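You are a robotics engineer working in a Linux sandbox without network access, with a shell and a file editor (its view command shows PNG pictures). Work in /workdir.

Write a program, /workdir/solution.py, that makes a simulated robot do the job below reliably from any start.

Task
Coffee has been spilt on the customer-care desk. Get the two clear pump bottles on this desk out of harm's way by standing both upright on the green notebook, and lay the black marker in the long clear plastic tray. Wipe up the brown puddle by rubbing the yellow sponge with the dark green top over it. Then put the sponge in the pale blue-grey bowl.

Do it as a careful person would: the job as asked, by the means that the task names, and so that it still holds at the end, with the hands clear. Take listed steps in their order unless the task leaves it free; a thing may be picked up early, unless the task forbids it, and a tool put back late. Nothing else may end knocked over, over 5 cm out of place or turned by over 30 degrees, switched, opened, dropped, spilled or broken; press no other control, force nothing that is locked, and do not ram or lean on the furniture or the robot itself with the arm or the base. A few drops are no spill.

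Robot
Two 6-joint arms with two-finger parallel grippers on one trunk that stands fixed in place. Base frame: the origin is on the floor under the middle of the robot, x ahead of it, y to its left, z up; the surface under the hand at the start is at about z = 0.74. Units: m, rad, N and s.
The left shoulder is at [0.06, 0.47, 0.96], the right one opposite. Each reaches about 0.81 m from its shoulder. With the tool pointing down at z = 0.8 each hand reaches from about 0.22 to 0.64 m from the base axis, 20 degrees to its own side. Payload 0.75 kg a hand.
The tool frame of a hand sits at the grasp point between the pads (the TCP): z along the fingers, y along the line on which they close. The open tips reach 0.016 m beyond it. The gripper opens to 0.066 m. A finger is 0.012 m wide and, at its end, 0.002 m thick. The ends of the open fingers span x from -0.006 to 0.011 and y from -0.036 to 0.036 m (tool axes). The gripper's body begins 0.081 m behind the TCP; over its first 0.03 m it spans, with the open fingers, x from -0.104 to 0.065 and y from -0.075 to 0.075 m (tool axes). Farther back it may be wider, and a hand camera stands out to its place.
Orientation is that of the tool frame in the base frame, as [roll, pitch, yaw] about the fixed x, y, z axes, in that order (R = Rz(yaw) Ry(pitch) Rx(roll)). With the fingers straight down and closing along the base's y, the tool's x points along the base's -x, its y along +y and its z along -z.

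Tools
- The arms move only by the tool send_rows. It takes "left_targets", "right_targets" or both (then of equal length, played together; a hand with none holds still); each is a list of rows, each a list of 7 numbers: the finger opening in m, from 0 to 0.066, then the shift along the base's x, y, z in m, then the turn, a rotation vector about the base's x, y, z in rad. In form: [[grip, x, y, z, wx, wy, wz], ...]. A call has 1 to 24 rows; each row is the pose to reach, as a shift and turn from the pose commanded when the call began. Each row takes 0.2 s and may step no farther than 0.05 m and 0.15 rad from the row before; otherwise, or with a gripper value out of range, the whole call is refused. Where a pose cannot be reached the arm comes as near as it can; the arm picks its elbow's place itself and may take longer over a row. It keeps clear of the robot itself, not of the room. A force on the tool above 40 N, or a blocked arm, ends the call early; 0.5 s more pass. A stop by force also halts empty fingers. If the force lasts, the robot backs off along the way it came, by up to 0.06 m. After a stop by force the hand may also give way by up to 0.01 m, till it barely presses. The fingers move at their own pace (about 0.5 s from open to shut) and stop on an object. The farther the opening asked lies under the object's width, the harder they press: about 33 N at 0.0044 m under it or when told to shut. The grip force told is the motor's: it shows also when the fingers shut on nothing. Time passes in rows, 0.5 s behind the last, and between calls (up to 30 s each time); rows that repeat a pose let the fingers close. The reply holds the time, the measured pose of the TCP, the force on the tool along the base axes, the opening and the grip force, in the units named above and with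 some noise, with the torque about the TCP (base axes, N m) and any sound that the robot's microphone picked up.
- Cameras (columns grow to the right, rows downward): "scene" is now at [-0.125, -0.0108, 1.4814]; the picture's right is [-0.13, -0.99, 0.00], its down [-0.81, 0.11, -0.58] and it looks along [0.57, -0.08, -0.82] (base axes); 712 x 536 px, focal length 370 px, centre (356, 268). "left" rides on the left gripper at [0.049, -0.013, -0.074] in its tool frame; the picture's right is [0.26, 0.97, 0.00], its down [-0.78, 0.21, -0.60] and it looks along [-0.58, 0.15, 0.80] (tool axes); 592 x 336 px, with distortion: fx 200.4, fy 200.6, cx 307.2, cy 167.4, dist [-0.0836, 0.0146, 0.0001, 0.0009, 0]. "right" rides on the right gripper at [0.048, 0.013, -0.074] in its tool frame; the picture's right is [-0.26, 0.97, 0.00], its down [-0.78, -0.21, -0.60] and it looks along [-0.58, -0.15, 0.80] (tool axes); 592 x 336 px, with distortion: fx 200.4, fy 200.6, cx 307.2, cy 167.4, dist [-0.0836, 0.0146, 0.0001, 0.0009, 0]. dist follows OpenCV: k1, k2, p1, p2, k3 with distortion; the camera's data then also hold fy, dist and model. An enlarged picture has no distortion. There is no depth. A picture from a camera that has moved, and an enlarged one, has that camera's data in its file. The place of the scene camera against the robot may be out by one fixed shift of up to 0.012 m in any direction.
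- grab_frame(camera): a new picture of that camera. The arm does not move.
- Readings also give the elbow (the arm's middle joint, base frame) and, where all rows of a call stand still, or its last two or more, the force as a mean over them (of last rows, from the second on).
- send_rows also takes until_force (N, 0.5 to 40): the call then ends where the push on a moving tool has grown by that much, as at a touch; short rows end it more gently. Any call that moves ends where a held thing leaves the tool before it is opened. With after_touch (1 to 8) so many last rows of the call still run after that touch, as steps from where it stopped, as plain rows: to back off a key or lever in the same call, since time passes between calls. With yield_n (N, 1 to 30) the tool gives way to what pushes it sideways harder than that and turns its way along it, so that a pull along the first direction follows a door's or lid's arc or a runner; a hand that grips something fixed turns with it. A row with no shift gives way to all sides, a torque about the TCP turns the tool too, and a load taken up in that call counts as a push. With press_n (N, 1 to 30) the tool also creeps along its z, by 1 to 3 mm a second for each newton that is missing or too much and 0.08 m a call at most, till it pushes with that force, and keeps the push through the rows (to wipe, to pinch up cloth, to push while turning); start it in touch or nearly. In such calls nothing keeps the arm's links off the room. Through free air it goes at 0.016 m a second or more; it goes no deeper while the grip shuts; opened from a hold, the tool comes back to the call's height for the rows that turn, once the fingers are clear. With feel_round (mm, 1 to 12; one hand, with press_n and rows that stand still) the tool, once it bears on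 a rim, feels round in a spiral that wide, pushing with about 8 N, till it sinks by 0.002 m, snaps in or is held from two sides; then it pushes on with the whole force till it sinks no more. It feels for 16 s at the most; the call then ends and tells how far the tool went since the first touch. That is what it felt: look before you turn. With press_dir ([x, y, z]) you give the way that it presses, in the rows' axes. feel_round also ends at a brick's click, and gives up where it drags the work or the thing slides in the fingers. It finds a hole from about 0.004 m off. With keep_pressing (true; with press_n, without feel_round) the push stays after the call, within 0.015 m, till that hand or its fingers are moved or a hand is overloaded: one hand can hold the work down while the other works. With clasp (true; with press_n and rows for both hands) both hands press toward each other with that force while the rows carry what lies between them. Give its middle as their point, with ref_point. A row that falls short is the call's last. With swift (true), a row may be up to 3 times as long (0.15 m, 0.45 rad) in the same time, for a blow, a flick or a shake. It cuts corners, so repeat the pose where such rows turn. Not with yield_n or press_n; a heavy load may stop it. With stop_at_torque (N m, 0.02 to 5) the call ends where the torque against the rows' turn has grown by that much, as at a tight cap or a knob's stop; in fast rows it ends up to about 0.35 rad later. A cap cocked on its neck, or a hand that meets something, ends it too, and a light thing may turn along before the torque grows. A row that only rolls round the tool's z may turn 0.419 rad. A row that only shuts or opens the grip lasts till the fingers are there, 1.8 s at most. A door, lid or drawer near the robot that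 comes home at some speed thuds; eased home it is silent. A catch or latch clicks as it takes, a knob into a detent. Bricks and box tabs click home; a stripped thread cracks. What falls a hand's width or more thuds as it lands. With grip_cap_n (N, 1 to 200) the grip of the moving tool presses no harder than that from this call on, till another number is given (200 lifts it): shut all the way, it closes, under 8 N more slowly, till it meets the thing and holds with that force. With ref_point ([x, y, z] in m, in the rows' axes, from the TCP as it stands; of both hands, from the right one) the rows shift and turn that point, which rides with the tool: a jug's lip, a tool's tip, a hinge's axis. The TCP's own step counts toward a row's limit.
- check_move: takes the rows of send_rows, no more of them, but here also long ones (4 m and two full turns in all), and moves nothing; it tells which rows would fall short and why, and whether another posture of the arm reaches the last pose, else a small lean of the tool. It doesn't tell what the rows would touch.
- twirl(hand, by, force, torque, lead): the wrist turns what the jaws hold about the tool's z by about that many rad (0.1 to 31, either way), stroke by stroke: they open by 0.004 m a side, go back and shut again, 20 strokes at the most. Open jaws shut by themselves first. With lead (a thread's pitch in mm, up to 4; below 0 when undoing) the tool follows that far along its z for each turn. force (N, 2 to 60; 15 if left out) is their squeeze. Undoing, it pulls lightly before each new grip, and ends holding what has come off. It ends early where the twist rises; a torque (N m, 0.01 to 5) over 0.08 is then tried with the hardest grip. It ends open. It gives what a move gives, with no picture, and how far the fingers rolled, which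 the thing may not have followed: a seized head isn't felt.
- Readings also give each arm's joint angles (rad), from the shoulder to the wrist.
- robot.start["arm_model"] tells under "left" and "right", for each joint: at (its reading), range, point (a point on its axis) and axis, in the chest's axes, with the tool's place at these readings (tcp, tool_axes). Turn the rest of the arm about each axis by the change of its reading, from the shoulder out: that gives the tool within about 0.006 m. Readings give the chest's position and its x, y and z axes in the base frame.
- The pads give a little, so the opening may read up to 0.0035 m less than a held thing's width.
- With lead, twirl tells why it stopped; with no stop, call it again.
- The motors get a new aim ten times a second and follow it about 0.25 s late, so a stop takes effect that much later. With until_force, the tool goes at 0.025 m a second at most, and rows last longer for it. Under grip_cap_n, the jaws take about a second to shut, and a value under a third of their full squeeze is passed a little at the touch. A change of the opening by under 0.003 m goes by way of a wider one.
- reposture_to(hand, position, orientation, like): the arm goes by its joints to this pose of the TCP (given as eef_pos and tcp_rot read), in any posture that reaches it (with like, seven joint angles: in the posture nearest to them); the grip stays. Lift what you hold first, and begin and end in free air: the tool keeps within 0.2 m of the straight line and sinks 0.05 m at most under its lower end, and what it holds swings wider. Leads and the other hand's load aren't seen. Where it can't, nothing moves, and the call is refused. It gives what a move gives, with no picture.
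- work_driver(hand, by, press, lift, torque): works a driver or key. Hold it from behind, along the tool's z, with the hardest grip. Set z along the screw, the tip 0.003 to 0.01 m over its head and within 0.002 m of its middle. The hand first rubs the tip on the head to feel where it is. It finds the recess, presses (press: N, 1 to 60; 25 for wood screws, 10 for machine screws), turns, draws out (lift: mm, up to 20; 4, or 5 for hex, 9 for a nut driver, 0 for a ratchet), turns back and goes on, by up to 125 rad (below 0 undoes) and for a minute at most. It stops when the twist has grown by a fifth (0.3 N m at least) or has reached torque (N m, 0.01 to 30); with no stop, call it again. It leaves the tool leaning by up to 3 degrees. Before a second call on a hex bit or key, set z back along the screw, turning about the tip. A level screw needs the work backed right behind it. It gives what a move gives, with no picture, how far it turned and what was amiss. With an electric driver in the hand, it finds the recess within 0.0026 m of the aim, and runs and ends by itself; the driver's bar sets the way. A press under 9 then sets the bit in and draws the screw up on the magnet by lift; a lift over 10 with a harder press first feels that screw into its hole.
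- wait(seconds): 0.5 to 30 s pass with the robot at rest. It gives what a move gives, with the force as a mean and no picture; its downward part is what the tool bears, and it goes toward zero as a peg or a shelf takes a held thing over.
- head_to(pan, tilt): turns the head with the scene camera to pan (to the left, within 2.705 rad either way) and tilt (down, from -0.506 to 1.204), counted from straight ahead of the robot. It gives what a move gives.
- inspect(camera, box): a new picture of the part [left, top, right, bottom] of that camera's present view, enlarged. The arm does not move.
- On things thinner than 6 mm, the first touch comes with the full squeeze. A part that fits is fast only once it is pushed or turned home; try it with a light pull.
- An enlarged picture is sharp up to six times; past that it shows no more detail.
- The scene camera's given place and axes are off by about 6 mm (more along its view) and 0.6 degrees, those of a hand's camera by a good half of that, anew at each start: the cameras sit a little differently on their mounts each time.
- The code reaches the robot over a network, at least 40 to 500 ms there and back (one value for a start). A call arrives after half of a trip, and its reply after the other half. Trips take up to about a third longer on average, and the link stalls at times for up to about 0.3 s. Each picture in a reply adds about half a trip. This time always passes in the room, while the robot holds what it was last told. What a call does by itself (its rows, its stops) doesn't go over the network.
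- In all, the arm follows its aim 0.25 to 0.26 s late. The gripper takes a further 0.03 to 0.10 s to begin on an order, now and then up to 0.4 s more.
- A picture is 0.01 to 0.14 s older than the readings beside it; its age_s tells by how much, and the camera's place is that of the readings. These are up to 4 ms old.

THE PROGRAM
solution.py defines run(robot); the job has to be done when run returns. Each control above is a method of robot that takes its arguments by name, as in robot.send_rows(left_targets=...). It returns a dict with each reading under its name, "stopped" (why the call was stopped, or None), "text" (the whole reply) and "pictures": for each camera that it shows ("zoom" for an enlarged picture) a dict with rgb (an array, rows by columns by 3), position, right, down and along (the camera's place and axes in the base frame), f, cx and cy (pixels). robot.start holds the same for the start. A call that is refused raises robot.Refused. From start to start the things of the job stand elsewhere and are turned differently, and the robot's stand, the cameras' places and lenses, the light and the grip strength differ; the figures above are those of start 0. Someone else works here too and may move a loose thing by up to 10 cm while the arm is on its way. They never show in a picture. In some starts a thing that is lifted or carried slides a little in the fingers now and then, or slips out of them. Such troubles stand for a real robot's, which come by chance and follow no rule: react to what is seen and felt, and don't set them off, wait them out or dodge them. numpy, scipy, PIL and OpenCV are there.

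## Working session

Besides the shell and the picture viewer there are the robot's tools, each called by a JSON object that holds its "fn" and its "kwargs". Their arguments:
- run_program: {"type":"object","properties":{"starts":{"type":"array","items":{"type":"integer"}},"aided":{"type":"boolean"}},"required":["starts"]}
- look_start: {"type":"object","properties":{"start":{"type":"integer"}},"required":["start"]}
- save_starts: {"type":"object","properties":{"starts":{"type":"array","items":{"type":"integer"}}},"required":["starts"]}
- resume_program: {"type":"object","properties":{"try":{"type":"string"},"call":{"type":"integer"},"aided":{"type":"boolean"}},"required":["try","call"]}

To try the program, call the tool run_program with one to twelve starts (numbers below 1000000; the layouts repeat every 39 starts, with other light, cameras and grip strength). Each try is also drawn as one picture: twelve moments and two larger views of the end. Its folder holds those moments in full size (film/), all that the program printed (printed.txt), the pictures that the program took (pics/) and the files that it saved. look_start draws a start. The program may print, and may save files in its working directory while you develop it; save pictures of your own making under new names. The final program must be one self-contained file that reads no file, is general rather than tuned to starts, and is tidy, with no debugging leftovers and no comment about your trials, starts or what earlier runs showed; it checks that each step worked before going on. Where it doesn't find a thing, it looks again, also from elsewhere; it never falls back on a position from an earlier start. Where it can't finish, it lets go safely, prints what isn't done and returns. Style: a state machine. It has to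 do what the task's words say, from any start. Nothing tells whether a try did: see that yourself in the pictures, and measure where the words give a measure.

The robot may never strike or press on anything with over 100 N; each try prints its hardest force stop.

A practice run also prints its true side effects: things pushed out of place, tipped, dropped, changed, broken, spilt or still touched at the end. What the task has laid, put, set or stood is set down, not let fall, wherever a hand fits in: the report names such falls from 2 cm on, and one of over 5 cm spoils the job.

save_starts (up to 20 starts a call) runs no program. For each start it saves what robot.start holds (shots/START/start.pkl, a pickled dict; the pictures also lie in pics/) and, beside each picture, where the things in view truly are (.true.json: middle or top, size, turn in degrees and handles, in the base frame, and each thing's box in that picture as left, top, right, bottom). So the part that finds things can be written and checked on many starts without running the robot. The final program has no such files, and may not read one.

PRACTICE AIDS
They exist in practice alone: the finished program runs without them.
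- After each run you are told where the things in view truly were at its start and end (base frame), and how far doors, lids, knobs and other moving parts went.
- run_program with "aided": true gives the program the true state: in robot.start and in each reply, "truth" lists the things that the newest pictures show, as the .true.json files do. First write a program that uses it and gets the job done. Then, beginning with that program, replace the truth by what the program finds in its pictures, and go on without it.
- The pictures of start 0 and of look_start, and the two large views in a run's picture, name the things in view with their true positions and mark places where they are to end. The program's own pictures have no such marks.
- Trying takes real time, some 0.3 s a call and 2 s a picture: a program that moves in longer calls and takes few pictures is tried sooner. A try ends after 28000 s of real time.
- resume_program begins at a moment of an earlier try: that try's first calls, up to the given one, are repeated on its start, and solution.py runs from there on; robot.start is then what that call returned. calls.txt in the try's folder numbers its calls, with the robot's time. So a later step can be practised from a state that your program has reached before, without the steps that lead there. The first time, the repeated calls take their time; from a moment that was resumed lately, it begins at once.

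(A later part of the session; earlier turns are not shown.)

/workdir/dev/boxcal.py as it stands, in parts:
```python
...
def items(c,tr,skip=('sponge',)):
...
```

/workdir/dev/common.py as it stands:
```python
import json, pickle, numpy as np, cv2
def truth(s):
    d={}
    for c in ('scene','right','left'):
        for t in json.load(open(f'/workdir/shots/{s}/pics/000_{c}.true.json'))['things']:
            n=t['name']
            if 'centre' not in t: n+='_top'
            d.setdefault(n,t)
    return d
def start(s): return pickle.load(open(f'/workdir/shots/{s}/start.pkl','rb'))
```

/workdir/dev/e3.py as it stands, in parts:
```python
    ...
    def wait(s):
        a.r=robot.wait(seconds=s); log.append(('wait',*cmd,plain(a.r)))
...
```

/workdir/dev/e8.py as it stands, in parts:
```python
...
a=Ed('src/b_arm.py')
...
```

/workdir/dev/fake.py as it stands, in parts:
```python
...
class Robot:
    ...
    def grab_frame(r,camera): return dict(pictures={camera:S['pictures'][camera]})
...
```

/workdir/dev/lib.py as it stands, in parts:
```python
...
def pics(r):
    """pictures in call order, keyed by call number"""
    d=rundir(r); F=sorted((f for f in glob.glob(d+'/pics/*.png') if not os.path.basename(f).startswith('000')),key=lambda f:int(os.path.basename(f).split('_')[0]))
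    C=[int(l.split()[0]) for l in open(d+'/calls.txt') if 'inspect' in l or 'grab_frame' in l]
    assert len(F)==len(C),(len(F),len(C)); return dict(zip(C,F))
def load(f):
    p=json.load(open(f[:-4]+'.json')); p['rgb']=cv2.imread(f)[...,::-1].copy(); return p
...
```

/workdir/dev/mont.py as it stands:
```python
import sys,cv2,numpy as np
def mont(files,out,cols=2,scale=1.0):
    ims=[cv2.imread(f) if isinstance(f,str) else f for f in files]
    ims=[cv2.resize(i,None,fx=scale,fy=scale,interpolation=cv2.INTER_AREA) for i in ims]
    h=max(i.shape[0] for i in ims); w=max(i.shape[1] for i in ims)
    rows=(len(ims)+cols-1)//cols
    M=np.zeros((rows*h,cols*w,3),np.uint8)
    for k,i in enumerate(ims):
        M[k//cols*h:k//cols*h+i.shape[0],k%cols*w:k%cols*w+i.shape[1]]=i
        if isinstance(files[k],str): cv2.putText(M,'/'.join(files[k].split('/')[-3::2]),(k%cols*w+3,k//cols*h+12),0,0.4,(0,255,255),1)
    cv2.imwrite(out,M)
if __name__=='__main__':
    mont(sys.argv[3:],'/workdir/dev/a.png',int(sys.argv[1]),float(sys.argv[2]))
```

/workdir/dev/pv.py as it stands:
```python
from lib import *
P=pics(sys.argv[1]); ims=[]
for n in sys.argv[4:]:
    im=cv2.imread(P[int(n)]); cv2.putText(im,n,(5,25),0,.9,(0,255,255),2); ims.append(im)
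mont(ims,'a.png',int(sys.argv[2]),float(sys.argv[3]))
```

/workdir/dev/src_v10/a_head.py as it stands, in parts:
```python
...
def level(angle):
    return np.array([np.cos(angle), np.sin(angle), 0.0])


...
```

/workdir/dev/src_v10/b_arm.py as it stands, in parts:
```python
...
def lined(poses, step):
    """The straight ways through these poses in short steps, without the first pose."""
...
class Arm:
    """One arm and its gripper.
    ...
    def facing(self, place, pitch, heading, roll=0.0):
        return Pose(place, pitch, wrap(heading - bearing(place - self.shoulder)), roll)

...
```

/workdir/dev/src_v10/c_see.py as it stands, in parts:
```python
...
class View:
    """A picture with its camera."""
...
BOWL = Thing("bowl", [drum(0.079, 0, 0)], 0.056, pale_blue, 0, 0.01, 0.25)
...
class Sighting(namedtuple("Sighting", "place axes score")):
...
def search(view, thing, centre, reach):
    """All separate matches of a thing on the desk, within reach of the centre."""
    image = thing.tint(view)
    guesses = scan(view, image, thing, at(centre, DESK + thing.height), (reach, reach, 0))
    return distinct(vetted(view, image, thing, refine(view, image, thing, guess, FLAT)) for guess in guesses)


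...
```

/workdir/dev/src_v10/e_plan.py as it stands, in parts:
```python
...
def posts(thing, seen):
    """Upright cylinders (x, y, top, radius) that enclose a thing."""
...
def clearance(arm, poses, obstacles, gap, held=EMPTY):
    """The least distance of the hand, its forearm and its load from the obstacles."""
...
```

View /workdir/runs/057_start1054/film.png

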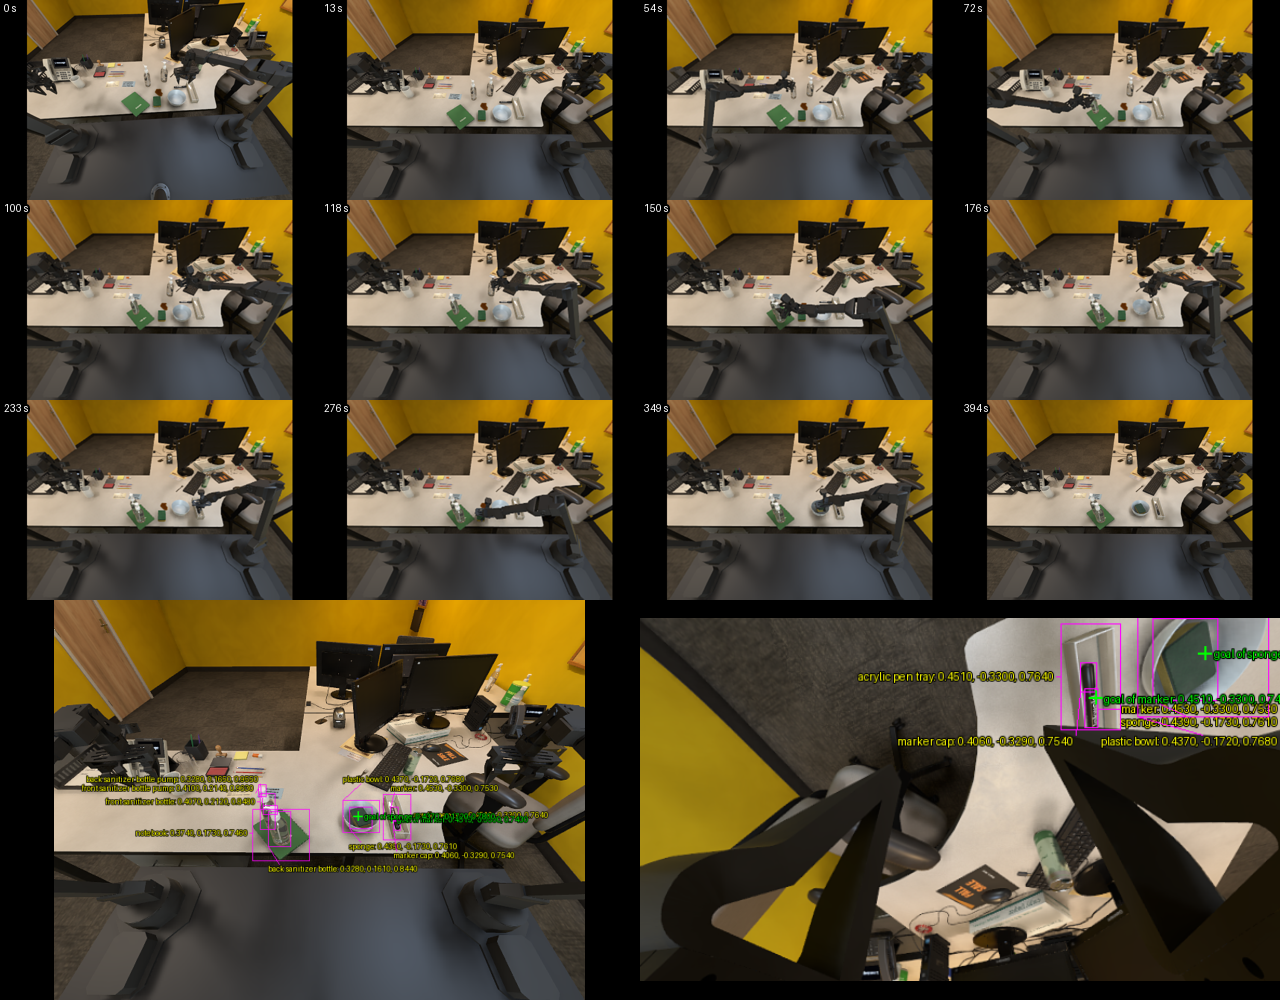

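```bash
cd /workdir/dev; python pv.py 057_start1054 3 0.7 97 100 102 105 134 191 && cp a.png b.png; python - <<'E'
import cv2
im=cv2.imread('/workdir/runs/057_start1054/film/07_176s.png'); print(im.shape)
cv2.imwrite('/workdir/dev/a.png',cv2.resize(im[140:360,340:680],None,fx=3.5,fy=3.5,interpolation=cv2.INTER_CUBIC))
E
```

```text
(400, 640, 3)
```

View /workdir/dev/b.png

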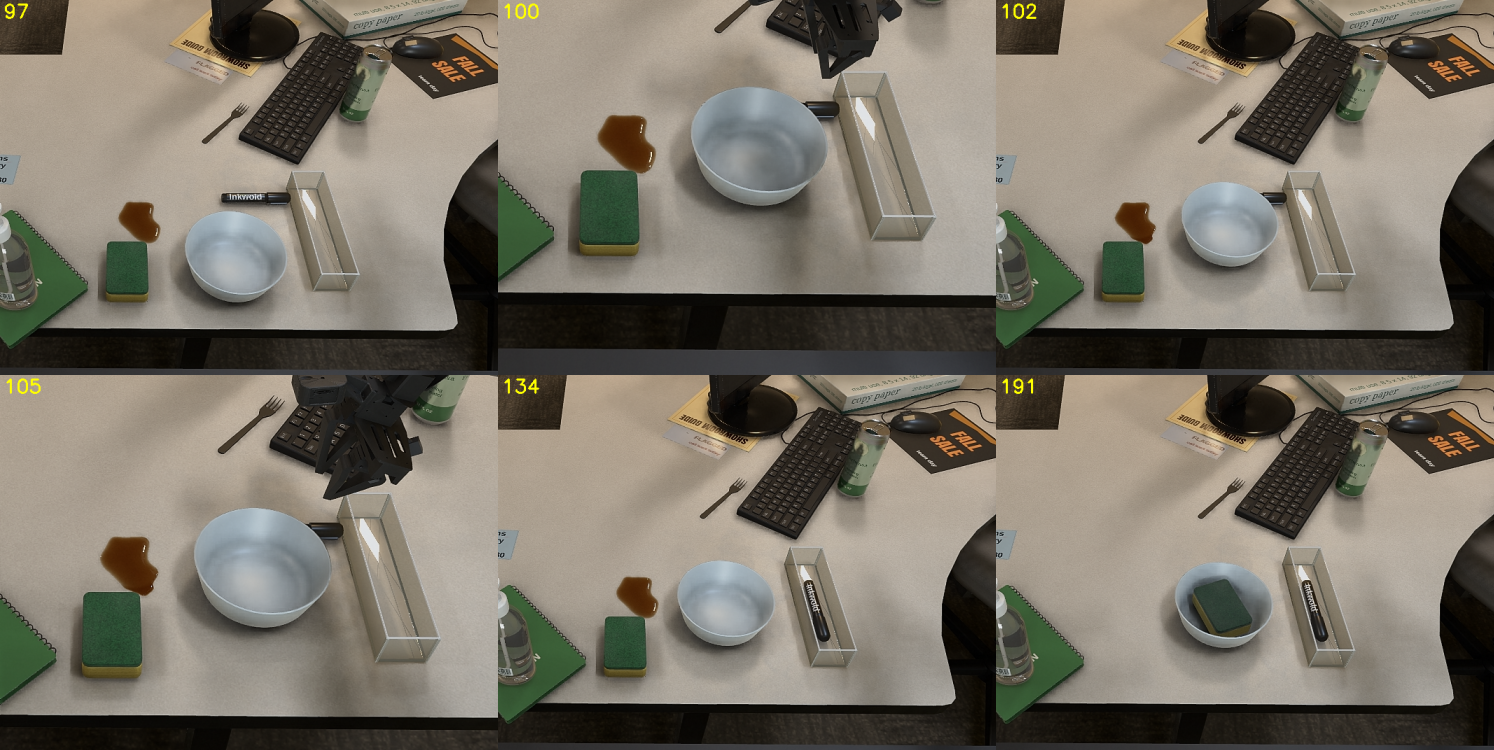

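```bash
cd /workdir; cmp solution.py dev/solution_056.py && echo same; ls runs | sed 's/_.*//' | uniq | tail -3; cat dev/lib.py; cat dev/spy.py; cat dev/sm.sh
```

```text
same
055
056
057
import glob,pickle,sys,time
for f in sorted(glob.glob('/workdir/dev/src/*.py')): exec(compile(open(f).read(),f,'exec'))
from common import truth,start
from mont import mont
np.set_printoptions(precision=3,suppress=True,linewidth=200)
NAMES={'bottle':['front sanitizer bottle','back sanitizer bottle'],'notebook':['notebook'],'sponge':['sponge'],'marker':['marker'],'tray':['acrylic pen tray'],'bowl':['plastic bowl']}
def draw(im,v,th,s,col=(255,0,255)):
    p,o=outline(th.parts,(v.eye-s.place)@s.axes,60)
    for u in v.pixels(s.place+p@s.axes.T).T: cv2.circle(im,tuple(int(x) for x in np.round(u)),1,col,-1)
    cv2.putText(im,'%.2f'%s.score,tuple(int(x) for x in v.pixels(s.place)),0,.45,col,1)
import json,os
TH={t.name:t for t in THINGS}
def rundir(r): return sorted(glob.glob(f'/workdir/runs/{r}*'),key=len)[0]
def pics(r):
    """pictures in call order, keyed by call number"""
    d=rundir(r); F=sorted((f for f in glob.glob(d+'/pics/*.png') if not os.path.basename(f).startswith('000')),key=lambda f:int(os.path.basename(f).split('_')[0]))
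    C=[int(l.split()[0]) for l in open(d+'/calls.txt') if 'inspect' in l or 'grab_frame' in l]
    assert len(F)==len(C),(len(F),len(C)); return dict(zip(C,F))
def load(f):
    p=json.load(open(f[:-4]+'.json')); p['rgb']=cv2.imread(f)[...,::-1].copy(); return p
def log(r):
    P=pics(r); L=pickle.load(open(rundir(r)+'/log.pkl','rb'))
    for l in L: l['n']=int(l['pic'].split(':')[0]) if ':' in l['pic'] else int(l['pic'].split('_')[0])-1; l['file']=P[l['n']]
    return L
def view(l):
    v=View(load(l['file']))
    if 'eye' in l: v.eye=l['eye']
    else: v.eye=v.eye+l['shift']
    return v


# ---- development harness
import pickle, time, traceback
np.set_printoptions(precision=4,suppress=True,linewidth=200)
WALL=Counter(); CNT=Counter(); LOG=[]; OUT=open('out.txt','w',buffering=1); SPY=None
NAMES={'bottle':['front sanitizer bottle pump','back sanitizer bottle pump'],'notebook':['notebook'],'sponge':['sponge'],'marker':['marker'],'tray':['acrylic pen tray'],'bowl':['plastic bowl']}
def say(*a): print(SPY.n,*a,file=OUT)
class Spy:
    def __init__(s,r): s.r=r; s.start=r.start; s.Refused=r.Refused; s.T={}; s.n=0; s.last=r.start; s.note(r.start); s.state=''
    def note(s,x):
        for t in x.get('truth',[]):
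            if 'centre' in t:
                o=s.T.get(t['name'])
                k=[k for k in('bottle','marker','sponge','notebook','bowl','tray') if t['name'].endswith(k)]
                if o and k and np.linalg.norm(np.subtract(o['centre'],t['centre']))>.008 and s.state not in dict(bottle='carry_bottle stand_bottle',marker='lay_marker',sponge='wipe stow_sponge shed_sponge fetch_sponge lift_sponge').get(k[0],'').split(): print(s.n,'MOVED',t['name'],o['centre'],t['centre'],t.get('tilt'),file=OUT)
                s.T[t['name']]=t
        if 'left_eef_pos' in x: s.last=x
    def __getattr__(s,n):
        def f(**k):
            t=time.time(); x=getattr(s.r,n)(**k); s.n+=1; s.note(x); WALL[s.state,n]+=time.time()-t; CNT[s.state,n]+=1
            if n in('inspect','grab_frame'): s.pic='%03d:%s'%(s.n,list(x['pictures'])[0])
            if n=='send_rows':
                for l in x['text'].split('\n'):
                    if 'so far' not in l and any(w in l.lower() for w in('sound','heard','thud','short','stop')): say('TEXT',l[:200])
            return x
        return f
def trues(th): return [np.array(SPY.T[n]['handles'][0])-UP*.048 if th is PUMP else np.array(SPY.T[n]['centre']) for n in NAMES[th.name] if n in SPY.T]
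def _note(view,thing,centre,reach,kind,F):
    tr=trues(thing)
    LOG.append(dict(pic=view.pic,eye=view.eye,thing=thing.name,centre=centre,reach=reach,kind=kind,T=dict(SPY.T),state=SPY.state,fits=[tuple(f) for f in F]))
    if SPY.state!='survey' and 'zoom' not in view.pic: say(' see',view.pic,thing.name,*_fits(thing,F))
def _fits(thing,F):
    tr=trues(thing)
    return ['%.2f'%f.score for f in F[:3]]+([F[0].place,'h%.0f'%np.degrees(F[0].heading),'tilt%.1f'%np.degrees(np.arccos(min(1,F[0].axes[2,2])))] if F else [])+([np.round(1000*min((F[0].place-t for t in tr),key=np.linalg.norm))] if F and tr else [])
_search,_close,_vinit=search,close_up,View.__init__
def search(*a): F=_search(*a); _note(*a,'search',F); return F
def close_up(*a): f=_close(*a); _note(*a[:4],'close',[f] if f else []); return f
def _vi(s,*a): _vinit(s,*a); s.pic=SPY.pic
View.__init__=_vi
def _wrap(cls,name,fmt):
    g=getattr(cls,name)
    def f(s,*a,**k):
        r=g(s,*a,**k); say(*fmt(s,a,r)); return r
    f.__name__=name; setattr(cls,name,f)
_wrap(Arm,'go',lambda s,a,r:('  go',s.side[0],a[-1].place,'p%.0f s%.0f'%(np.degrees(a[-1].pitch),np.degrees(a[-1].swing)),'n%d'%len(a),'err',np.round((s.place-a[-1].place)*1000,1),'F',SPY.last[s.side+'_ft_force'],'gap',s.gap,s.squeeze))
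_wrap(Eyes,'find',lambda s,a,r:(' find',a[0].name,r,*_fits(a[0],s.known.get(a[0].name,[]))))
_wrap(Arm,'jaws',lambda s,a,r:(' jaws',a[0],'gap',s.gap,s.squeeze))
_wrap(Arm,'lower',lambda s,a,r:(' lower',r,s.place))
_wrap(Eyes,'agree',lambda s,a,r:(' shift',s.shift))
_wrap(Eyes,'stains',lambda s,a,r:(LOG.append(dict(pic=SPY.pic,thing='stains',wet=a[0],shift=s.shift)) or ' stains',SPY.pic,len(r)))
_uns=unswept
def unswept(*a): r=_uns(*a); say(' unswept',len(r),len(a[2])); return r
_pud=puddle_in
def puddle_in(*a): r=_pud(*a); say(' puddle',a[0].pic,None if r is None else (len(r),r.mean(0))); return r
_wrap(Eyes,'moved',lambda s,a,r:(' moved',a[0].name,r,*_fits(a[0],s.known[a[0].name])))
_wrap(Job,'watch_bottle',lambda s,a,r:(' sag %.4f'%s.sag,s.arm.gap))
_fo=Arm.follow
def _follow(s,path,learn):
    d=dict(thing='move',pic='0:x',n=SPY.n,side=s.side,start=s.inverse(s.pose),path=np.array(path),learn=learn,learnt=s.learnt.copy(),leads=s.leads(path[-1]),load=s.load,state=SPY.state,adrift=s.adrift); MOV.append(d)
    _fo(s,path,learn); d['end']=s.inverse(s.pose); d['q']=s.posture
Arm.follow=_follow; MOV=[]
def _state(name):
    g=getattr(Job,name)
    def f(s):
        SPY.state=name; say('STATE',name,'t=%.0f'%SPY.last['time'],'cpu %.0f'%time.process_time())
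        try: return g(s)
        except Exception as e: say('SETBACK',repr(e)); raise
    f.__name__=name; setattr(Job,name,f)
for n in 'begin survey decide recover give_up finish fetch_bottle carry_bottle stand_bottle fetch_marker lay_marker fetch_sponge lift_sponge wipe stow_sponge shed_sponge'.split(): _state(n)
def run(robot):
    global SPY
    SPY=Spy(robot)
    try: Job(SPY).run()
    finally: pickle.dump(LOG,open('log.pkl','wb')); pickle.dump(MOV,open('mov.pkl','wb')); say('WALL',time.strftime('%H:%M:%S'),'cpu %.0f'%time.process_time(),*['%s/%s %d:%.0fs'%(k[0],k[1][:4],CNT[k],v) for k,v in WALL.items() if v>3])
for r in /workdir/runs/$1_*; do echo -n "$(basename $r): "; grep -E 'STATE (wipe|recover|fetch)|stains|unswept|MOVED|SETBACK|thud|sag 0.0[1-9]' $r/out.txt | sed -E 's/ t=.*//; s/STATE //; s/[0-9]+:zoom //; s/fetch_//; s/ +/ /g; s/sanitizer //; s/^[0-9]+ (stains|unswept|bottle|marker|sponge|wipe|sag)/\1/' | tr '\n' ';'; echo; done
```

```bash
cd /workdir; grep -H "MOVED" runs/*/out.txt | grep -v "bottle" | cut -c6-170 | head -70
```

```text
013_start14/out.txt:111 MOVED marker [0.478, -0.183, 0.75] [0.48, -0.182, 0.769] 89
013_start14/out.txt:113 MOVED marker [0.48, -0.182, 0.769] [0.41, -0.286, 0.816] 94
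013_start14/out.txt:116 MOVED marker [0.409, -0.286, 0.816] [0.41, -0.285, 0.805] 93
013_start14/out.txt:117 MOVED marker [0.41, -0.285, 0.805] [0.41, -0.285, 0.782] 93
013_start14/out.txt:123 MOVED marker [0.409, -0.284, 0.766] [0.409, -0.285, 0.753] 89
013_start14/out.txt:141 MOVED sponge [0.257, 0.059, 0.756] [0.259, 0.062, 0.783] None
013_start14/out.txt:142 MOVED sponge [0.259, 0.062, 0.783] [0.487, 0.019, 0.781] None
013_start14/out.txt:143 MOVED sponge [0.487, 0.019, 0.781] [0.488, 0.018, 0.759] None
013_start14/out.txt:149 MOVED sponge [0.49, 0.021, 0.756] [0.455, 0.023, 0.756] None
013_start14/out.txt:150 MOVED sponge [0.455, 0.023, 0.756] [0.411, 0.015, 0.756] None
013_start14/out.txt:151 MOVED sponge [0.411, 0.015, 0.756] [0.392, 0.022, 0.757] None
013_start14/out.txt:152 MOVED sponge [0.392, 0.022, 0.757] [0.393, 0.021, 0.78] None
013_start14/out.txt:154 MOVED sponge [0.393, 0.021, 0.78] [0.337, -0.11, 0.835] None
013_start14/out.txt:158 MOVED sponge [0.337, -0.11, 0.835] [0.335, -0.109, 0.772] None
013_start2/out.txt:119 MOVED marker [0.48, -0.233, 0.75] [0.479, -0.233, 0.771] 89
013_start2/out.txt:121 MOVED marker [0.479, -0.233, 0.771] [0.412, -0.328, 0.815] 88
013_start2/out.txt:124 MOVED marker [0.412, -0.328, 0.815] [0.412, -0.329, 0.807] 88
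013_start2/out.txt:125 MOVED marker [0.412, -0.329, 0.807] [0.412, -0.329, 0.783] 88
013_start2/out.txt:131 MOVED marker [0.412, -0.33, 0.766] [0.411, -0.33, 0.753] 89
013_start2/out.txt:150 MOVED sponge [0.31, 0.018, 0.764] [0.32, 0.022, 0.756] None
013_start2/out.txt:168 MOVED sponge [0.32, 0.022, 0.756] [0.321, 0.019, 0.773] None
013_start2/out.txt:191 MOVED sponge [0.323, 0.019, 0.773] [0.304, -0.054, 0.756] None
013_start3/out.txt:125 MOVED marker [0.483, -0.333, 0.75] [0.485, -0.332, 0.773] 89
013_start3/out.txt:127 MOVED marker [0.484, -0.332, 0.773] [0.411, -0.43, 0.813] 87
013_start3/out.txt:129 MOVED marker [0.411, -0.429, 0.813] [0.413, -0.43, 0.805] 87
013_start3/out.txt:130 MOVED marker [0.413, -0.43, 0.805] [0.412, -0.43, 0.783] 87
013_start3/out.txt:136 MOVED marker [0.415, -0.428, 0.766] [0.415, -0.427, 0.753] 89
013_start3/out.txt:151 MOVED sponge [0.303, -0.072, 0.756] [0.303, -0.072, 0.781] None
013_start3/out.txt:152 MOVED sponge [0.303, -0.072, 0.781] [0.385, -0.085, 0.779] None
013_start3/out.txt:153 MOVED sponge [0.385, -0.085, 0.779] [0.427, -0.091, 0.778] None
013_start3/out.txt:154 MOVED sponge [0.427, -0.091, 0.778] [0.427, -0.091, 0.762] None
013_start3/out.txt:159 MOVED sponge [0.429, -0.088, 0.757] [0.435, -0.121, 0.757] None
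013_start3/out.txt:160 MOVED sponge [0.435, -0.121, 0.757] [0.442, -0.152, 0.757] None
013_start3/out.txt:161 MOVED sponge [0.442, -0.152, 0.757] [0.434, -0.161, 0.756] None
013_start3/out.txt:162 MOVED sponge [0.434, -0.161, 0.756] [0.436, -0.161, 0.778] None
013_start3/out.txt:164 MOVED sponge [0.436, -0.161, 0.778] [0.365, -0.239, 0.838] None
013_start3/out.txt:165 MOVED sponge [0.365, -0.239, 0.838] [0.346, -0.259, 0.832] None
013_start3/out.txt:169 MOVED sponge [0.346, -0.259, 0.833] [0.346, -0.258, 0.768] None
013_start3/out.txt:177 MOVED sponge [0.348, -0.257, 0.761] [0.355, -0.27, 0.763] None
015_start17/out.txt:14 MOVED sponge [0.333, -0.121, 0.756] [0.342, -0.121, 0.756] None
015_start17/out.txt:18 MOVED sponge [0.341, -0.121, 0.756] [0.34, -0.122, 0.774] None
015_start17/out.txt:32 MOVED sponge [0.333, -0.122, 0.756] [0.324, -0.121, 0.756] None
015_start17/out.txt:36 MOVED sponge [0.324, -0.12, 0.757] [0.323, -0.12, 0.776] None
015_start17/out.txt:54 MOVED sponge [0.333, -0.119, 0.761] [0.335, -0.12, 0.773] None
015_start2/out.txt:14 MOVED sponge [0.31, 0.016, 0.756] [0.302, 0.008, 0.756] None
015_start26/out.txt:16 MOVED sponge [0.31, 0.092, 0.756] [0.303, 0.096, 0.756] None
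015_start26/out.txt:20 MOVED sponge [0.303, 0.096, 0.756] [0.303, 0.098, 0.777] None
015_start3/out.txt:15 MOVED sponge [0.303, -0.072, 0.756] [0.302, -0.08, 0.756] None
015_start3/out.txt:19 MOVED sponge [0.302, -0.08, 0.756] [0.3, -0.081, 0.777] None
015_start3/out.txt:33 MOVED sponge [0.302, -0.082, 0.756] [0.301, -0.071, 0.756] None
015_start3/out.txt:37 MOVED sponge [0.301, -0.07, 0.756] [0.301, -0.07, 0.779] None
015_start3/out.txt:55 MOVED sponge [0.301, -0.1, 0.756] [0.301, -0.101, 0.778] None
015_start3/out.txt:69 MOVED sponge [0.302, -0.081, 0.756] [0.3, -0.093, 0.756] None
015_start3/out.txt:73 MOVED sponge [0.3, -0.094, 0.756] [0.299, -0.094, 0.78] None
017_start17/out.txt:14 MOVED sponge [0.333, -0.121, 0.756] [0.344, -0.121, 0.756] None
017_start17/out.txt:18 MOVED sponge [0.344, -0.121, 0.756] [0.343, -0.121, 0.777] None
017_start17/out.txt:37 MOVED sponge [0.336, -0.126, 0.756] [0.336, -0.127, 0.776] None
017_start17/out.txt:52 MOVED sponge [0.331, -0.12, 0.756] [0.345, -0.122, 0.756] None
017_start17/out.txt:58 MOVED sponge [0.346, -0.121, 0.756] [0.345, -0.122, 0.776] None
017_start17/out.txt:81 MOVED sponge [0.332, -0.118, 0.756] [0.343, -0.118, 0.756] None
017_start17/out.txt:85 MOVED sponge [0.343, -0.117, 0.757] [0.342, -0.119, 0.774] None
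017_start17/out.txt:100 MOVED sponge [0.334, -0.117, 0.756] [0.346, -0.117, 0.756] None
017_start17/out.txt:106 MOVED sponge [0.347, -0.116, 0.756] [0.345, -0.117, 0.778] None
017_start17/out.txt:121 MOVED sponge [0.333, -0.121, 0.756] [0.345, -0.119, 0.756] None
017_start17/out.txt:125 MOVED sponge [0.345, -0.119, 0.756] [0.344, -0.12, 0.776] None
017_start17/out.txt:139 MOVED sponge [0.331, -0.12, 0.756] [0.323, -0.119, 0.756] None
017_start17/out.txt:145 MOVED sponge [0.322, -0.118, 0.757] [0.321, -0.119, 0.778] None
017_start17/out.txt:160 MOVED sponge [0.333, -0.112, 0.756] [0.343, -0.111, 0.757] None
017_start17/out.txt:164 MOVED sponge [0.344, -0.111, 0.756] [0.343, -0.111, 0.775] None
017_start17/out.txt:189 MOVED sponge [0.332, -0.116, 0.756] [0.343, -0.115, 0.756] None
```

```bash
cd /workdir/dev; cat > t60.py <<'E'
from lib import *
import multiprocessing as mp
def one(d):
    r=os.path.basename(d); P=pics(r)
    C=[l.split() for l in open(d+'/calls.txt')]
    out=[]
    for n,f in P.items():
        if 'zoom' not in f: continue
        p=load(f)
        if abs(p['f']-780)>30: continue
        if n+1 not in P or 'zoom' not in P[n+1] or abs(load(P[n+1])['f']-780)>30: continue
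        v=View(p); F=search(v,BOWL,np.array([.4,-.15,.8]),0.3)
        if F and F[0].score>0.25: out.append((n,F[0].place[:2]))
    if not out: return r+' none'
    s=' '.join('%d:%s'%(n,np.round((p-out[0][1])*1000).astype(int)) for n,p in out[1:])
    big=max(np.linalg.norm(p-out[0][1]) for n,p in out)
    return (r+' '+str(out[0][1])+' '+s) if big>0.018 else None
D=[d for k in sys.argv[1:] for d in sorted(glob.glob(f'/workdir/runs/{k}_*'))]
with mp.Pool(4) as P:
    for x in P.map(one,D):
        if x: print(x)
E
nproc; time python t60.py 041 046 047 056 057
```

```text
2
041_start1001 [ 0.344 -0.102] 49:[0 0] 103:[0 0] 136:[0 0] 183:[ -4 -19]
041_start1002 [ 0.39  -0.174] 53:[0 0] 104:[0 0] 109:[ 25 -18] 142:[ 25 -18]
056_start1041 [ 0.379 -0.168] 54:[0 0] 106:[1 0] 111:[ 46 -26] 144:[ 36 -20] 188:[ 35 -18]
057_start1054 [ 0.383 -0.187] 47:[0 0] 97:[0 0] 102:[66 -6] 134:[58  4] 191:[54  5]
real	0m50.015s
user	1m33.555s
sys	0m4.287s
```

```bash
cd /workdir; grep -H "MOVED" runs/*/out.txt | grep -E "bowl|tray|notebook" | cut -c6-150 | head -50; echo; grep -H " moved " runs/*/out.txt | awk '$4>0.015' | cut -c6-130 | head -40
```

```text
023_start5/out.txt:126 MOVED plastic bowl [0.291, -0.215, 0.768] [0.267, -0.256, 0.768] 0
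025_start9/out.txt:138 MOVED plastic bowl [0.34, -0.21, 0.768] [0.342, -0.218, 0.768] 0
028_start21/out.txt:134 MOVED plastic bowl [0.29, -0.26, 0.768] [0.291, -0.269, 0.768] 0
028_start22/out.txt:109 MOVED plastic bowl [0.35, -0.222, 0.768] [0.387, -0.243, 0.768] 0
028_start22/out.txt:116 MOVED plastic bowl [0.387, -0.243, 0.768] [0.375, -0.236, 0.768] 0
030_start26/out.txt:169 MOVED plastic bowl [0.355, -0.107, 0.768] [0.348, -0.103, 0.768] 0
033_start16/out.txt:23 MOVED plastic bowl [0.277, -0.27, 0.768] [0.266, -0.276, 0.768] 0
033_start16/out.txt:40 MOVED plastic bowl [0.271, -0.272, 0.768] [0.251, -0.289, 0.768] 0
033_start16/out.txt:41 MOVED plastic bowl [0.251, -0.289, 0.768] [0.261, -0.283, 0.768] 0
033_start16/out.txt:45 MOVED plastic bowl [0.261, -0.283, 0.768] [0.254, -0.277, 0.768] 0
033_start16/out.txt:49 MOVED plastic bowl [0.253, -0.276, 0.768] [0.262, -0.273, 0.768] 0
033_start16/out.txt:77 MOVED plastic bowl [0.27, -0.261, 0.768] [0.279, -0.269, 0.768] 0
033_start16/out.txt:102 MOVED plastic bowl [0.276, -0.268, 0.768] [0.28, -0.259, 0.768] 0
033_start16/out.txt:115 MOVED plastic bowl [0.275, -0.253, 0.768] [0.28, -0.262, 0.768] 0
033_start16/out.txt:120 MOVED plastic bowl [0.28, -0.262, 0.768] [0.285, -0.253, 0.768] 0
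033_start16/out.txt:131 MOVED plastic bowl [0.287, -0.25, 0.768] [0.281, -0.244, 0.768] 0
033_start16/out.txt:133 MOVED plastic bowl [0.281, -0.244, 0.768] [0.283, -0.255, 0.768] 0
033_start16/out.txt:134 MOVED plastic bowl [0.283, -0.255, 0.768] [0.303, -0.236, 0.768] 0
033_start16/out.txt:155 MOVED plastic bowl [0.3, -0.235, 0.769] [0.264, -0.274, 0.768] 0
033_start16/out.txt:159 MOVED plastic bowl [0.264, -0.274, 0.768] [0.271, -0.278, 0.768] 0
033_start16/out.txt:166 MOVED plastic bowl [0.273, -0.275, 0.768] [0.267, -0.269, 0.768] 0
034_start4/out.txt:166 MOVED plastic bowl [0.332, -0.171, 0.768] [0.325, -0.175, 0.768] 0
034_start4/out.txt:182 MOVED plastic bowl [0.33, -0.18, 0.768] [0.325, -0.187, 0.768] 0
035_start107/out.txt:96 MOVED plastic bowl [0.399, 0.093, 0.768] [0.412, 0.041, 0.768] 0
039_start103/out.txt:170 MOVED plastic bowl [0.341, -0.159, 0.768] [0.359, -0.171, 0.768] 0
039_start106/out.txt:177 MOVED plastic bowl [0.289, -0.261, 0.768] [0.298, -0.267, 0.768] 0
039_start106/out.txt:181 MOVED plastic bowl [0.303, -0.272, 0.768] [0.318, -0.29, 0.768] 0
039_start113/out.txt:186 MOVED plastic bowl [0.38, -0.243, 0.768] [0.391, -0.263, 0.768] 0
039_start114/out.txt:177 MOVED plastic bowl [0.34, 0.069, 0.768] [0.362, 0.081, 0.768] 0
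039_start114/out.txt:179 MOVED plastic bowl [0.362, 0.081, 0.768] [0.368, 0.088, 0.769] 1
039_start114/out.txt:184 MOVED plastic bowl [0.368, 0.087, 0.768] [0.366, 0.086, 0.776] 11
039_start114/out.txt:187 MOVED plastic bowl [0.365, 0.087, 0.776] [0.365, 0.091, 0.768] 0
039_start114/out.txt:189 MOVED plastic bowl [0.365, 0.091, 0.768] [0.355, 0.08, 0.768] 0
040_start126/out.txt:147 MOVED plastic bowl [0.34, -0.21, 0.768] [0.342, -0.223, 0.768] 0
054_start1033/out.txt:197 MOVED plastic bowl [0.295, -0.273, 0.768] [0.299, -0.28, 0.768] 0
054_start1033/out.txt:198 MOVED plastic bowl [0.299, -0.28, 0.768] [0.294, -0.269, 0.768] 0

023_start2/out.txt:23  moved bottle False 0.63 0.50 [0.5557 0.0833 0.91  ] h5 tilt0.0 [  8.   3. -26.]
023_start2/out.txt:24  moved notebook False 0.91 [0.3752 0.2482 0.752 ] h125 tilt0.0 [12.  6.  6.]
023_start2/out.txt:41  moved notebook False 0.80 [0.3752 0.2482 0.752 ] h125 tilt0.0 [12.  6.  6.]
023_start2/out.txt:88  moved bottle False 0.72 0.59 [ 0.5686 -0.0736  0.91  ] h-16 tilt0.0 [ -5.   6. -17.]
023_start2/out.txt:89  moved notebook False 0.80 [0.3702 0.2475 0.752 ] h125 tilt0.0 [7. 6. 6.]
023_start2/out.txt:106  moved notebook False 0.53 [0.3702 0.2475 0.752 ] h125 tilt0.0 [7. 6. 6.]
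023_start2/out.txt:132  moved tray False 0.93 [ 0.4059 -0.3261  0.788 ] h-0 tilt0.0 [ 4.  4. 24.]
023_start2/out.txt:135  moved tray False 0.70 [ 0.4059 -0.3261  0.788 ] h-0 tilt0.0 [ 4.  4. 24.]
023_start2/out.txt:172  moved bowl False 0.67 [ 0.3388 -0.1579  0.796 ] h-15 tilt0.0 [-3.  9. 28.]
023_start2/out.txt:174  moved bowl False 0.31 [ 0.3388 -0.1579  0.796 ] h-15 tilt0.0 [-3.  9. 28.]
023_start29/out.txt:39  moved bottle False 0.77 0.75 [0.3673 0.4001 0.91  ] h44 tilt0.0 [  2.   4. -32.]
023_start29/out.txt:40  moved notebook False 0.17 [0.2036 0.318  0.752 ] h55 tilt0.0 [ 2. -3.  6.]
023_start29/out.txt:49  moved notebook False 0.04 [0.2036 0.318  0.752 ] h55 tilt0.0 [ 2. -3.  6.]
023_start29/out.txt:74  moved bottle False 0.68 0.87 [0.5664 0.4043 0.91  ] h39 tilt0.0 [ -9.  -6. -20.]
023_start29/out.txt:75  moved notebook False 0.04 [0.2032 0.3162 0.752 ] h55 tilt0.0 [ 1. -5.  6.]
023_start29/out.txt:92  moved notebook False 0.01 [0.2032 0.3162 0.752 ] h55 tilt0.0 [ 1. -5.  6.]
023_start5/out.txt:37  moved bottle False 0.26 0.68 [ 0.4973 -0.0486  0.91  ] h-1 tilt0.0 [12.  6. -3.]
023_start5/out.txt:41  moved bottle True 0.26 0.29 [ 0.4727 -0.0404  0.91  ] h-1 tilt0.0 [ -9.  13. -29.]
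023_start5/out.txt:42  moved notebook False 0.64 [0.2743 0.1502 0.752 ] h117 tilt0.0 [-17.  13.   6.]
023_start5/out.txt:61  moved notebook False 0.34 [0.2743 0.1502 0.752 ] h117 tilt0.0 [-17.  13.   6.]
023_start5/out.txt:88  moved bottle False 0.68 0.72 [ 0.6027 -0.0885  0.91  ] h-1 tilt0.0 [-17.  15. -19.]
023_start5/out.txt:89  moved notebook False 0.52 [0.2769 0.1504 0.752 ] h117 tilt0.0 [-14.  13.   6.]
023_start5/out.txt:112  moved notebook False 0.32 [0.2769 0.1504 0.752 ] h117 tilt0.0 [-14.  13.   6.]
023_start5/out.txt:130  moved marker False 0.40 [ 0.4171 -0.2742  0.749 ] h-90 tilt0.0 [-13.   9.   0.]
023_start5/out.txt:138  moved tray False 0.86 [ 0.3546 -0.3838  0.788 ] h180 tilt0.0 [ 3. -4. 24.]
023_start5/out.txt:141  moved tray False 0.71 [ 0.3546 -0.3838  0.788 ] h180 tilt0.0 [ 3. -4. 24.]
023_start5/out.txt:180  moved bowl False 0.71 [ 0.2703 -0.2553  0.796 ] h-28 tilt0.0 [ 3.  1. 28.]
023_start5/out.txt:182  moved bowl False 0.37 [ 0.2703 -0.2553  0.796 ] h-28 tilt0.0 [ 3.  1. 28.]
023_start6/out.txt:25  moved bottle False 0.79 0.09 [ 0.5167 -0.0964  0.91  ] h-11 tilt0.0 [  6.  -4. -31.]
023_start6/out.txt:26  moved notebook False 0.49 [0.3295 0.026  0.752 ] h4 tilt0.0 [-11.   0.   6.]
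023_start6/out.txt:39  moved notebook False 0.51 [0.3295 0.026  0.752 ] h4 tilt0.0 [-11.   0.   6.]
023_start6/out.txt:62  moved bottle False 0.79 0.56 [ 0.6756 -0.2064  0.91  ] h-11 tilt0.0 [ -5.   2. -18.]
023_start6/out.txt:63  moved notebook False 0.48 [0.3247 0.0301 0.752 ] h4 tilt0.0 [-16.   4.   6.]
023_start6/out.txt:88  moved notebook False 0.36 [0.3247 0.0301 0.752 ] h4 tilt0.0 [-16.   4.   6.]
023_start6/out.txt:114  moved tray False 0.82 [ 0.3983 -0.4854  0.788 ] h0 tilt0.0 [-4. -5. 24.]
023_start6/out.txt:116  moved tray False 0.70 [ 0.3983 -0.4854  0.788 ] h0 tilt0.0 [-4. -5. 24.]
023_start6/out.txt:154  moved bowl False 0.64 [ 0.3419 -0.3143  0.796 ] h-34 tilt0.0 [ 2. -4. 28.]
023_start6/out.txt:157  moved bowl False 0.25 [ 0.3419 -0.3143  0.796 ] h-34 tilt0.0 [ 2. -4. 28.]
023_start8/out.txt:21  moved bottle False 0.19 0.62 [ 0.5581 -0.0722  0.91  ] h-9 tilt0.0 [ 3.  8. -3.]
023_start8/out.txt:25  moved bottle False 0.19 0.61 [ 0.5702 -0.0745  0.91  ] h-9 tilt0.0 [13.  3. -4.]
```

```bash
cd /workdir/dev; cat > t61.py <<'E'
from lib import *
class R: start=pickle.load(open('/workdir/shots/1/start.pkl','rb'))
a=Arm(R,'right')
bowl=posts(BOWL,Sighting(np.array([.384,-.177,.796]),np.eye(3),1))
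for h in (np.pi/2,-np.pi/2):
  for p in (90,80,70,60):
    g=a.facing(np.array([.53,-.233,.85])-0.02*level(h),np.radians(p),h)
    print(h,p,round(clearance(a,lined([a.rest,g],0.01),bowl,0.066),3))
E
python t61.py
cat > ../solution.py <<'E'
def run(robot):
    r = robot.wait(seconds=1)
    r = robot.grab_frame(camera="scene")
    print([(t['name'], t.get('centre')) for t in r.get('truth', []) if 'bowl' in t['name']])
E
```

```text
1.5707963267948966 90 0.068
1.5707963267948966 80 0.067
1.5707963267948966 70 0.066
1.5707963267948966 60 0.065
-1.5707963267948966 90 0.053
-1.5707963267948966 80 0.053
-1.5707963267948966 70 0.053
-1.5707963267948966 60 0.054
```

{"fn": "resume_program", "kwargs": {"try": "057_start1054", "call": 103, "aided": true}}

```text
start 1054: the program ran to its end; ended at 185 s after 2 calls; force stops 0; side effects: sponge was laid on the spill, not wiped over it; picture: runs/058_start1054/film.png
truly, at the start (base frame, m): front sanitizer bottle middle [0.581, 0.067, 0.835], turned 168.0 degrees; notebook middle [0.374, 0.173, 0.746], turned 132.0 degrees; back sanitizer bottle middle [0.634, -0.092, 0.831], turned 42.0 degrees; marker middle [0.53, -0.233, 0.749], turned -180.0 degrees; acrylic pen tray top [0.452, -0.33, 0.743], turned 180.0 degrees; sponge middle [0.37, -0.01, 0.756]; plastic bowl middle [0.384, -0.177, 0.768], turned 39.0 degrees; acrylic pen tray middle [0.452, -0.33, 0.764], turned 180.0 degrees; back sanitizer bottle pump middle [0.637, -0.089, 0.942], slid to -0.0 (shut 0.0, open 0.013); marker cap middle [0.529, -0.281, 0.75], turned -180.0 degrees; mug middle [0.64, 0.73, 0.787], turned 20.0 degrees; front sanitizer bottle pump middle [0.585, 0.069, 0.95], slid to -0.0 (shut 0.0, open 0.013);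 control key middle [0.641, -0.334, 0.754], slid to 0.0 (shut 0.0, open 0.003); caps key middle [0.666, -0.306, 0.756], slid to 0.0 (shut 0.0, open 0.003); shift key middle [0.659, -0.324, 0.755], slid to 0.0 (shut 0.0, open 0.003); tab key middle [0.675, -0.289, 0.757], slid to 0.0 (shut 0.0, open 0.003)
truly, at the end (base frame, m): front sanitizer bottle middle [0.407, 0.212, 0.848], turned 169.0 degrees; notebook middle [0.374, 0.173, 0.746], turned 132.0 degrees; back sanitizer bottle middle [0.328, 0.161, 0.844], turned 77.0 degrees; marker middle [0.53, -0.233, 0.749], turned -180.0 degrees; acrylic pen tray top [0.452, -0.33, 0.743], turned 180.0 degrees; sponge middle [0.37, -0.01, 0.756]; plastic bowl middle [0.449, -0.183, 0.768], turned 38.0 degrees; front sanitizer bottle pump middle [0.41, 0.214, 0.963], slid to -0.0 (shut 0.0, open 0.013); back sanitizer bottle pump middle [0.328, 0.165, 0.955], slid to -0.0 (shut 0.0, open 0.013); acrylic pen tray middle [0.452, -0.33, 0.764], turned 180.0 degrees
truly, parts that move: back sanitizer bottle pump slides from 0 (shut) to 13 (open) mm: -0 at the start, -0 to -0 on the way, -0 at the end; front sanitizer bottle pump slides from 0 (shut) to 13 (open) mm: -0 at the start, -0 to -0 on the way, -0 at the end; control key slides from 0 (shut) to 3 (open) mm: 0 at the start, 0 to 0 on the way, 0 at the end; caps key slides from 0 (shut) to 3 (open) mm: 0 at the start, 0 to 0 on the way, 0 at the end; shift key slides from 0 (shut) to 3 (open) mm: 0 at the start, 0 to 0 on the way, 0 at the end; tab key slides from 0 (shut) to 3 (open) mm: 0 at the start, 0 to 0 on the way, 0 at the end; tick key slides from 0 (shut) to 3 (open) mm: 0 at the start, 0 to 0 on the way, 0 at the end; escape key slides from 0 (shut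) to 3 (open) mm: 0 at the start, 0 to 0 on the way, 0 at the end
[('plastic bowl', [0.449, -0.183, 0.768])]
```

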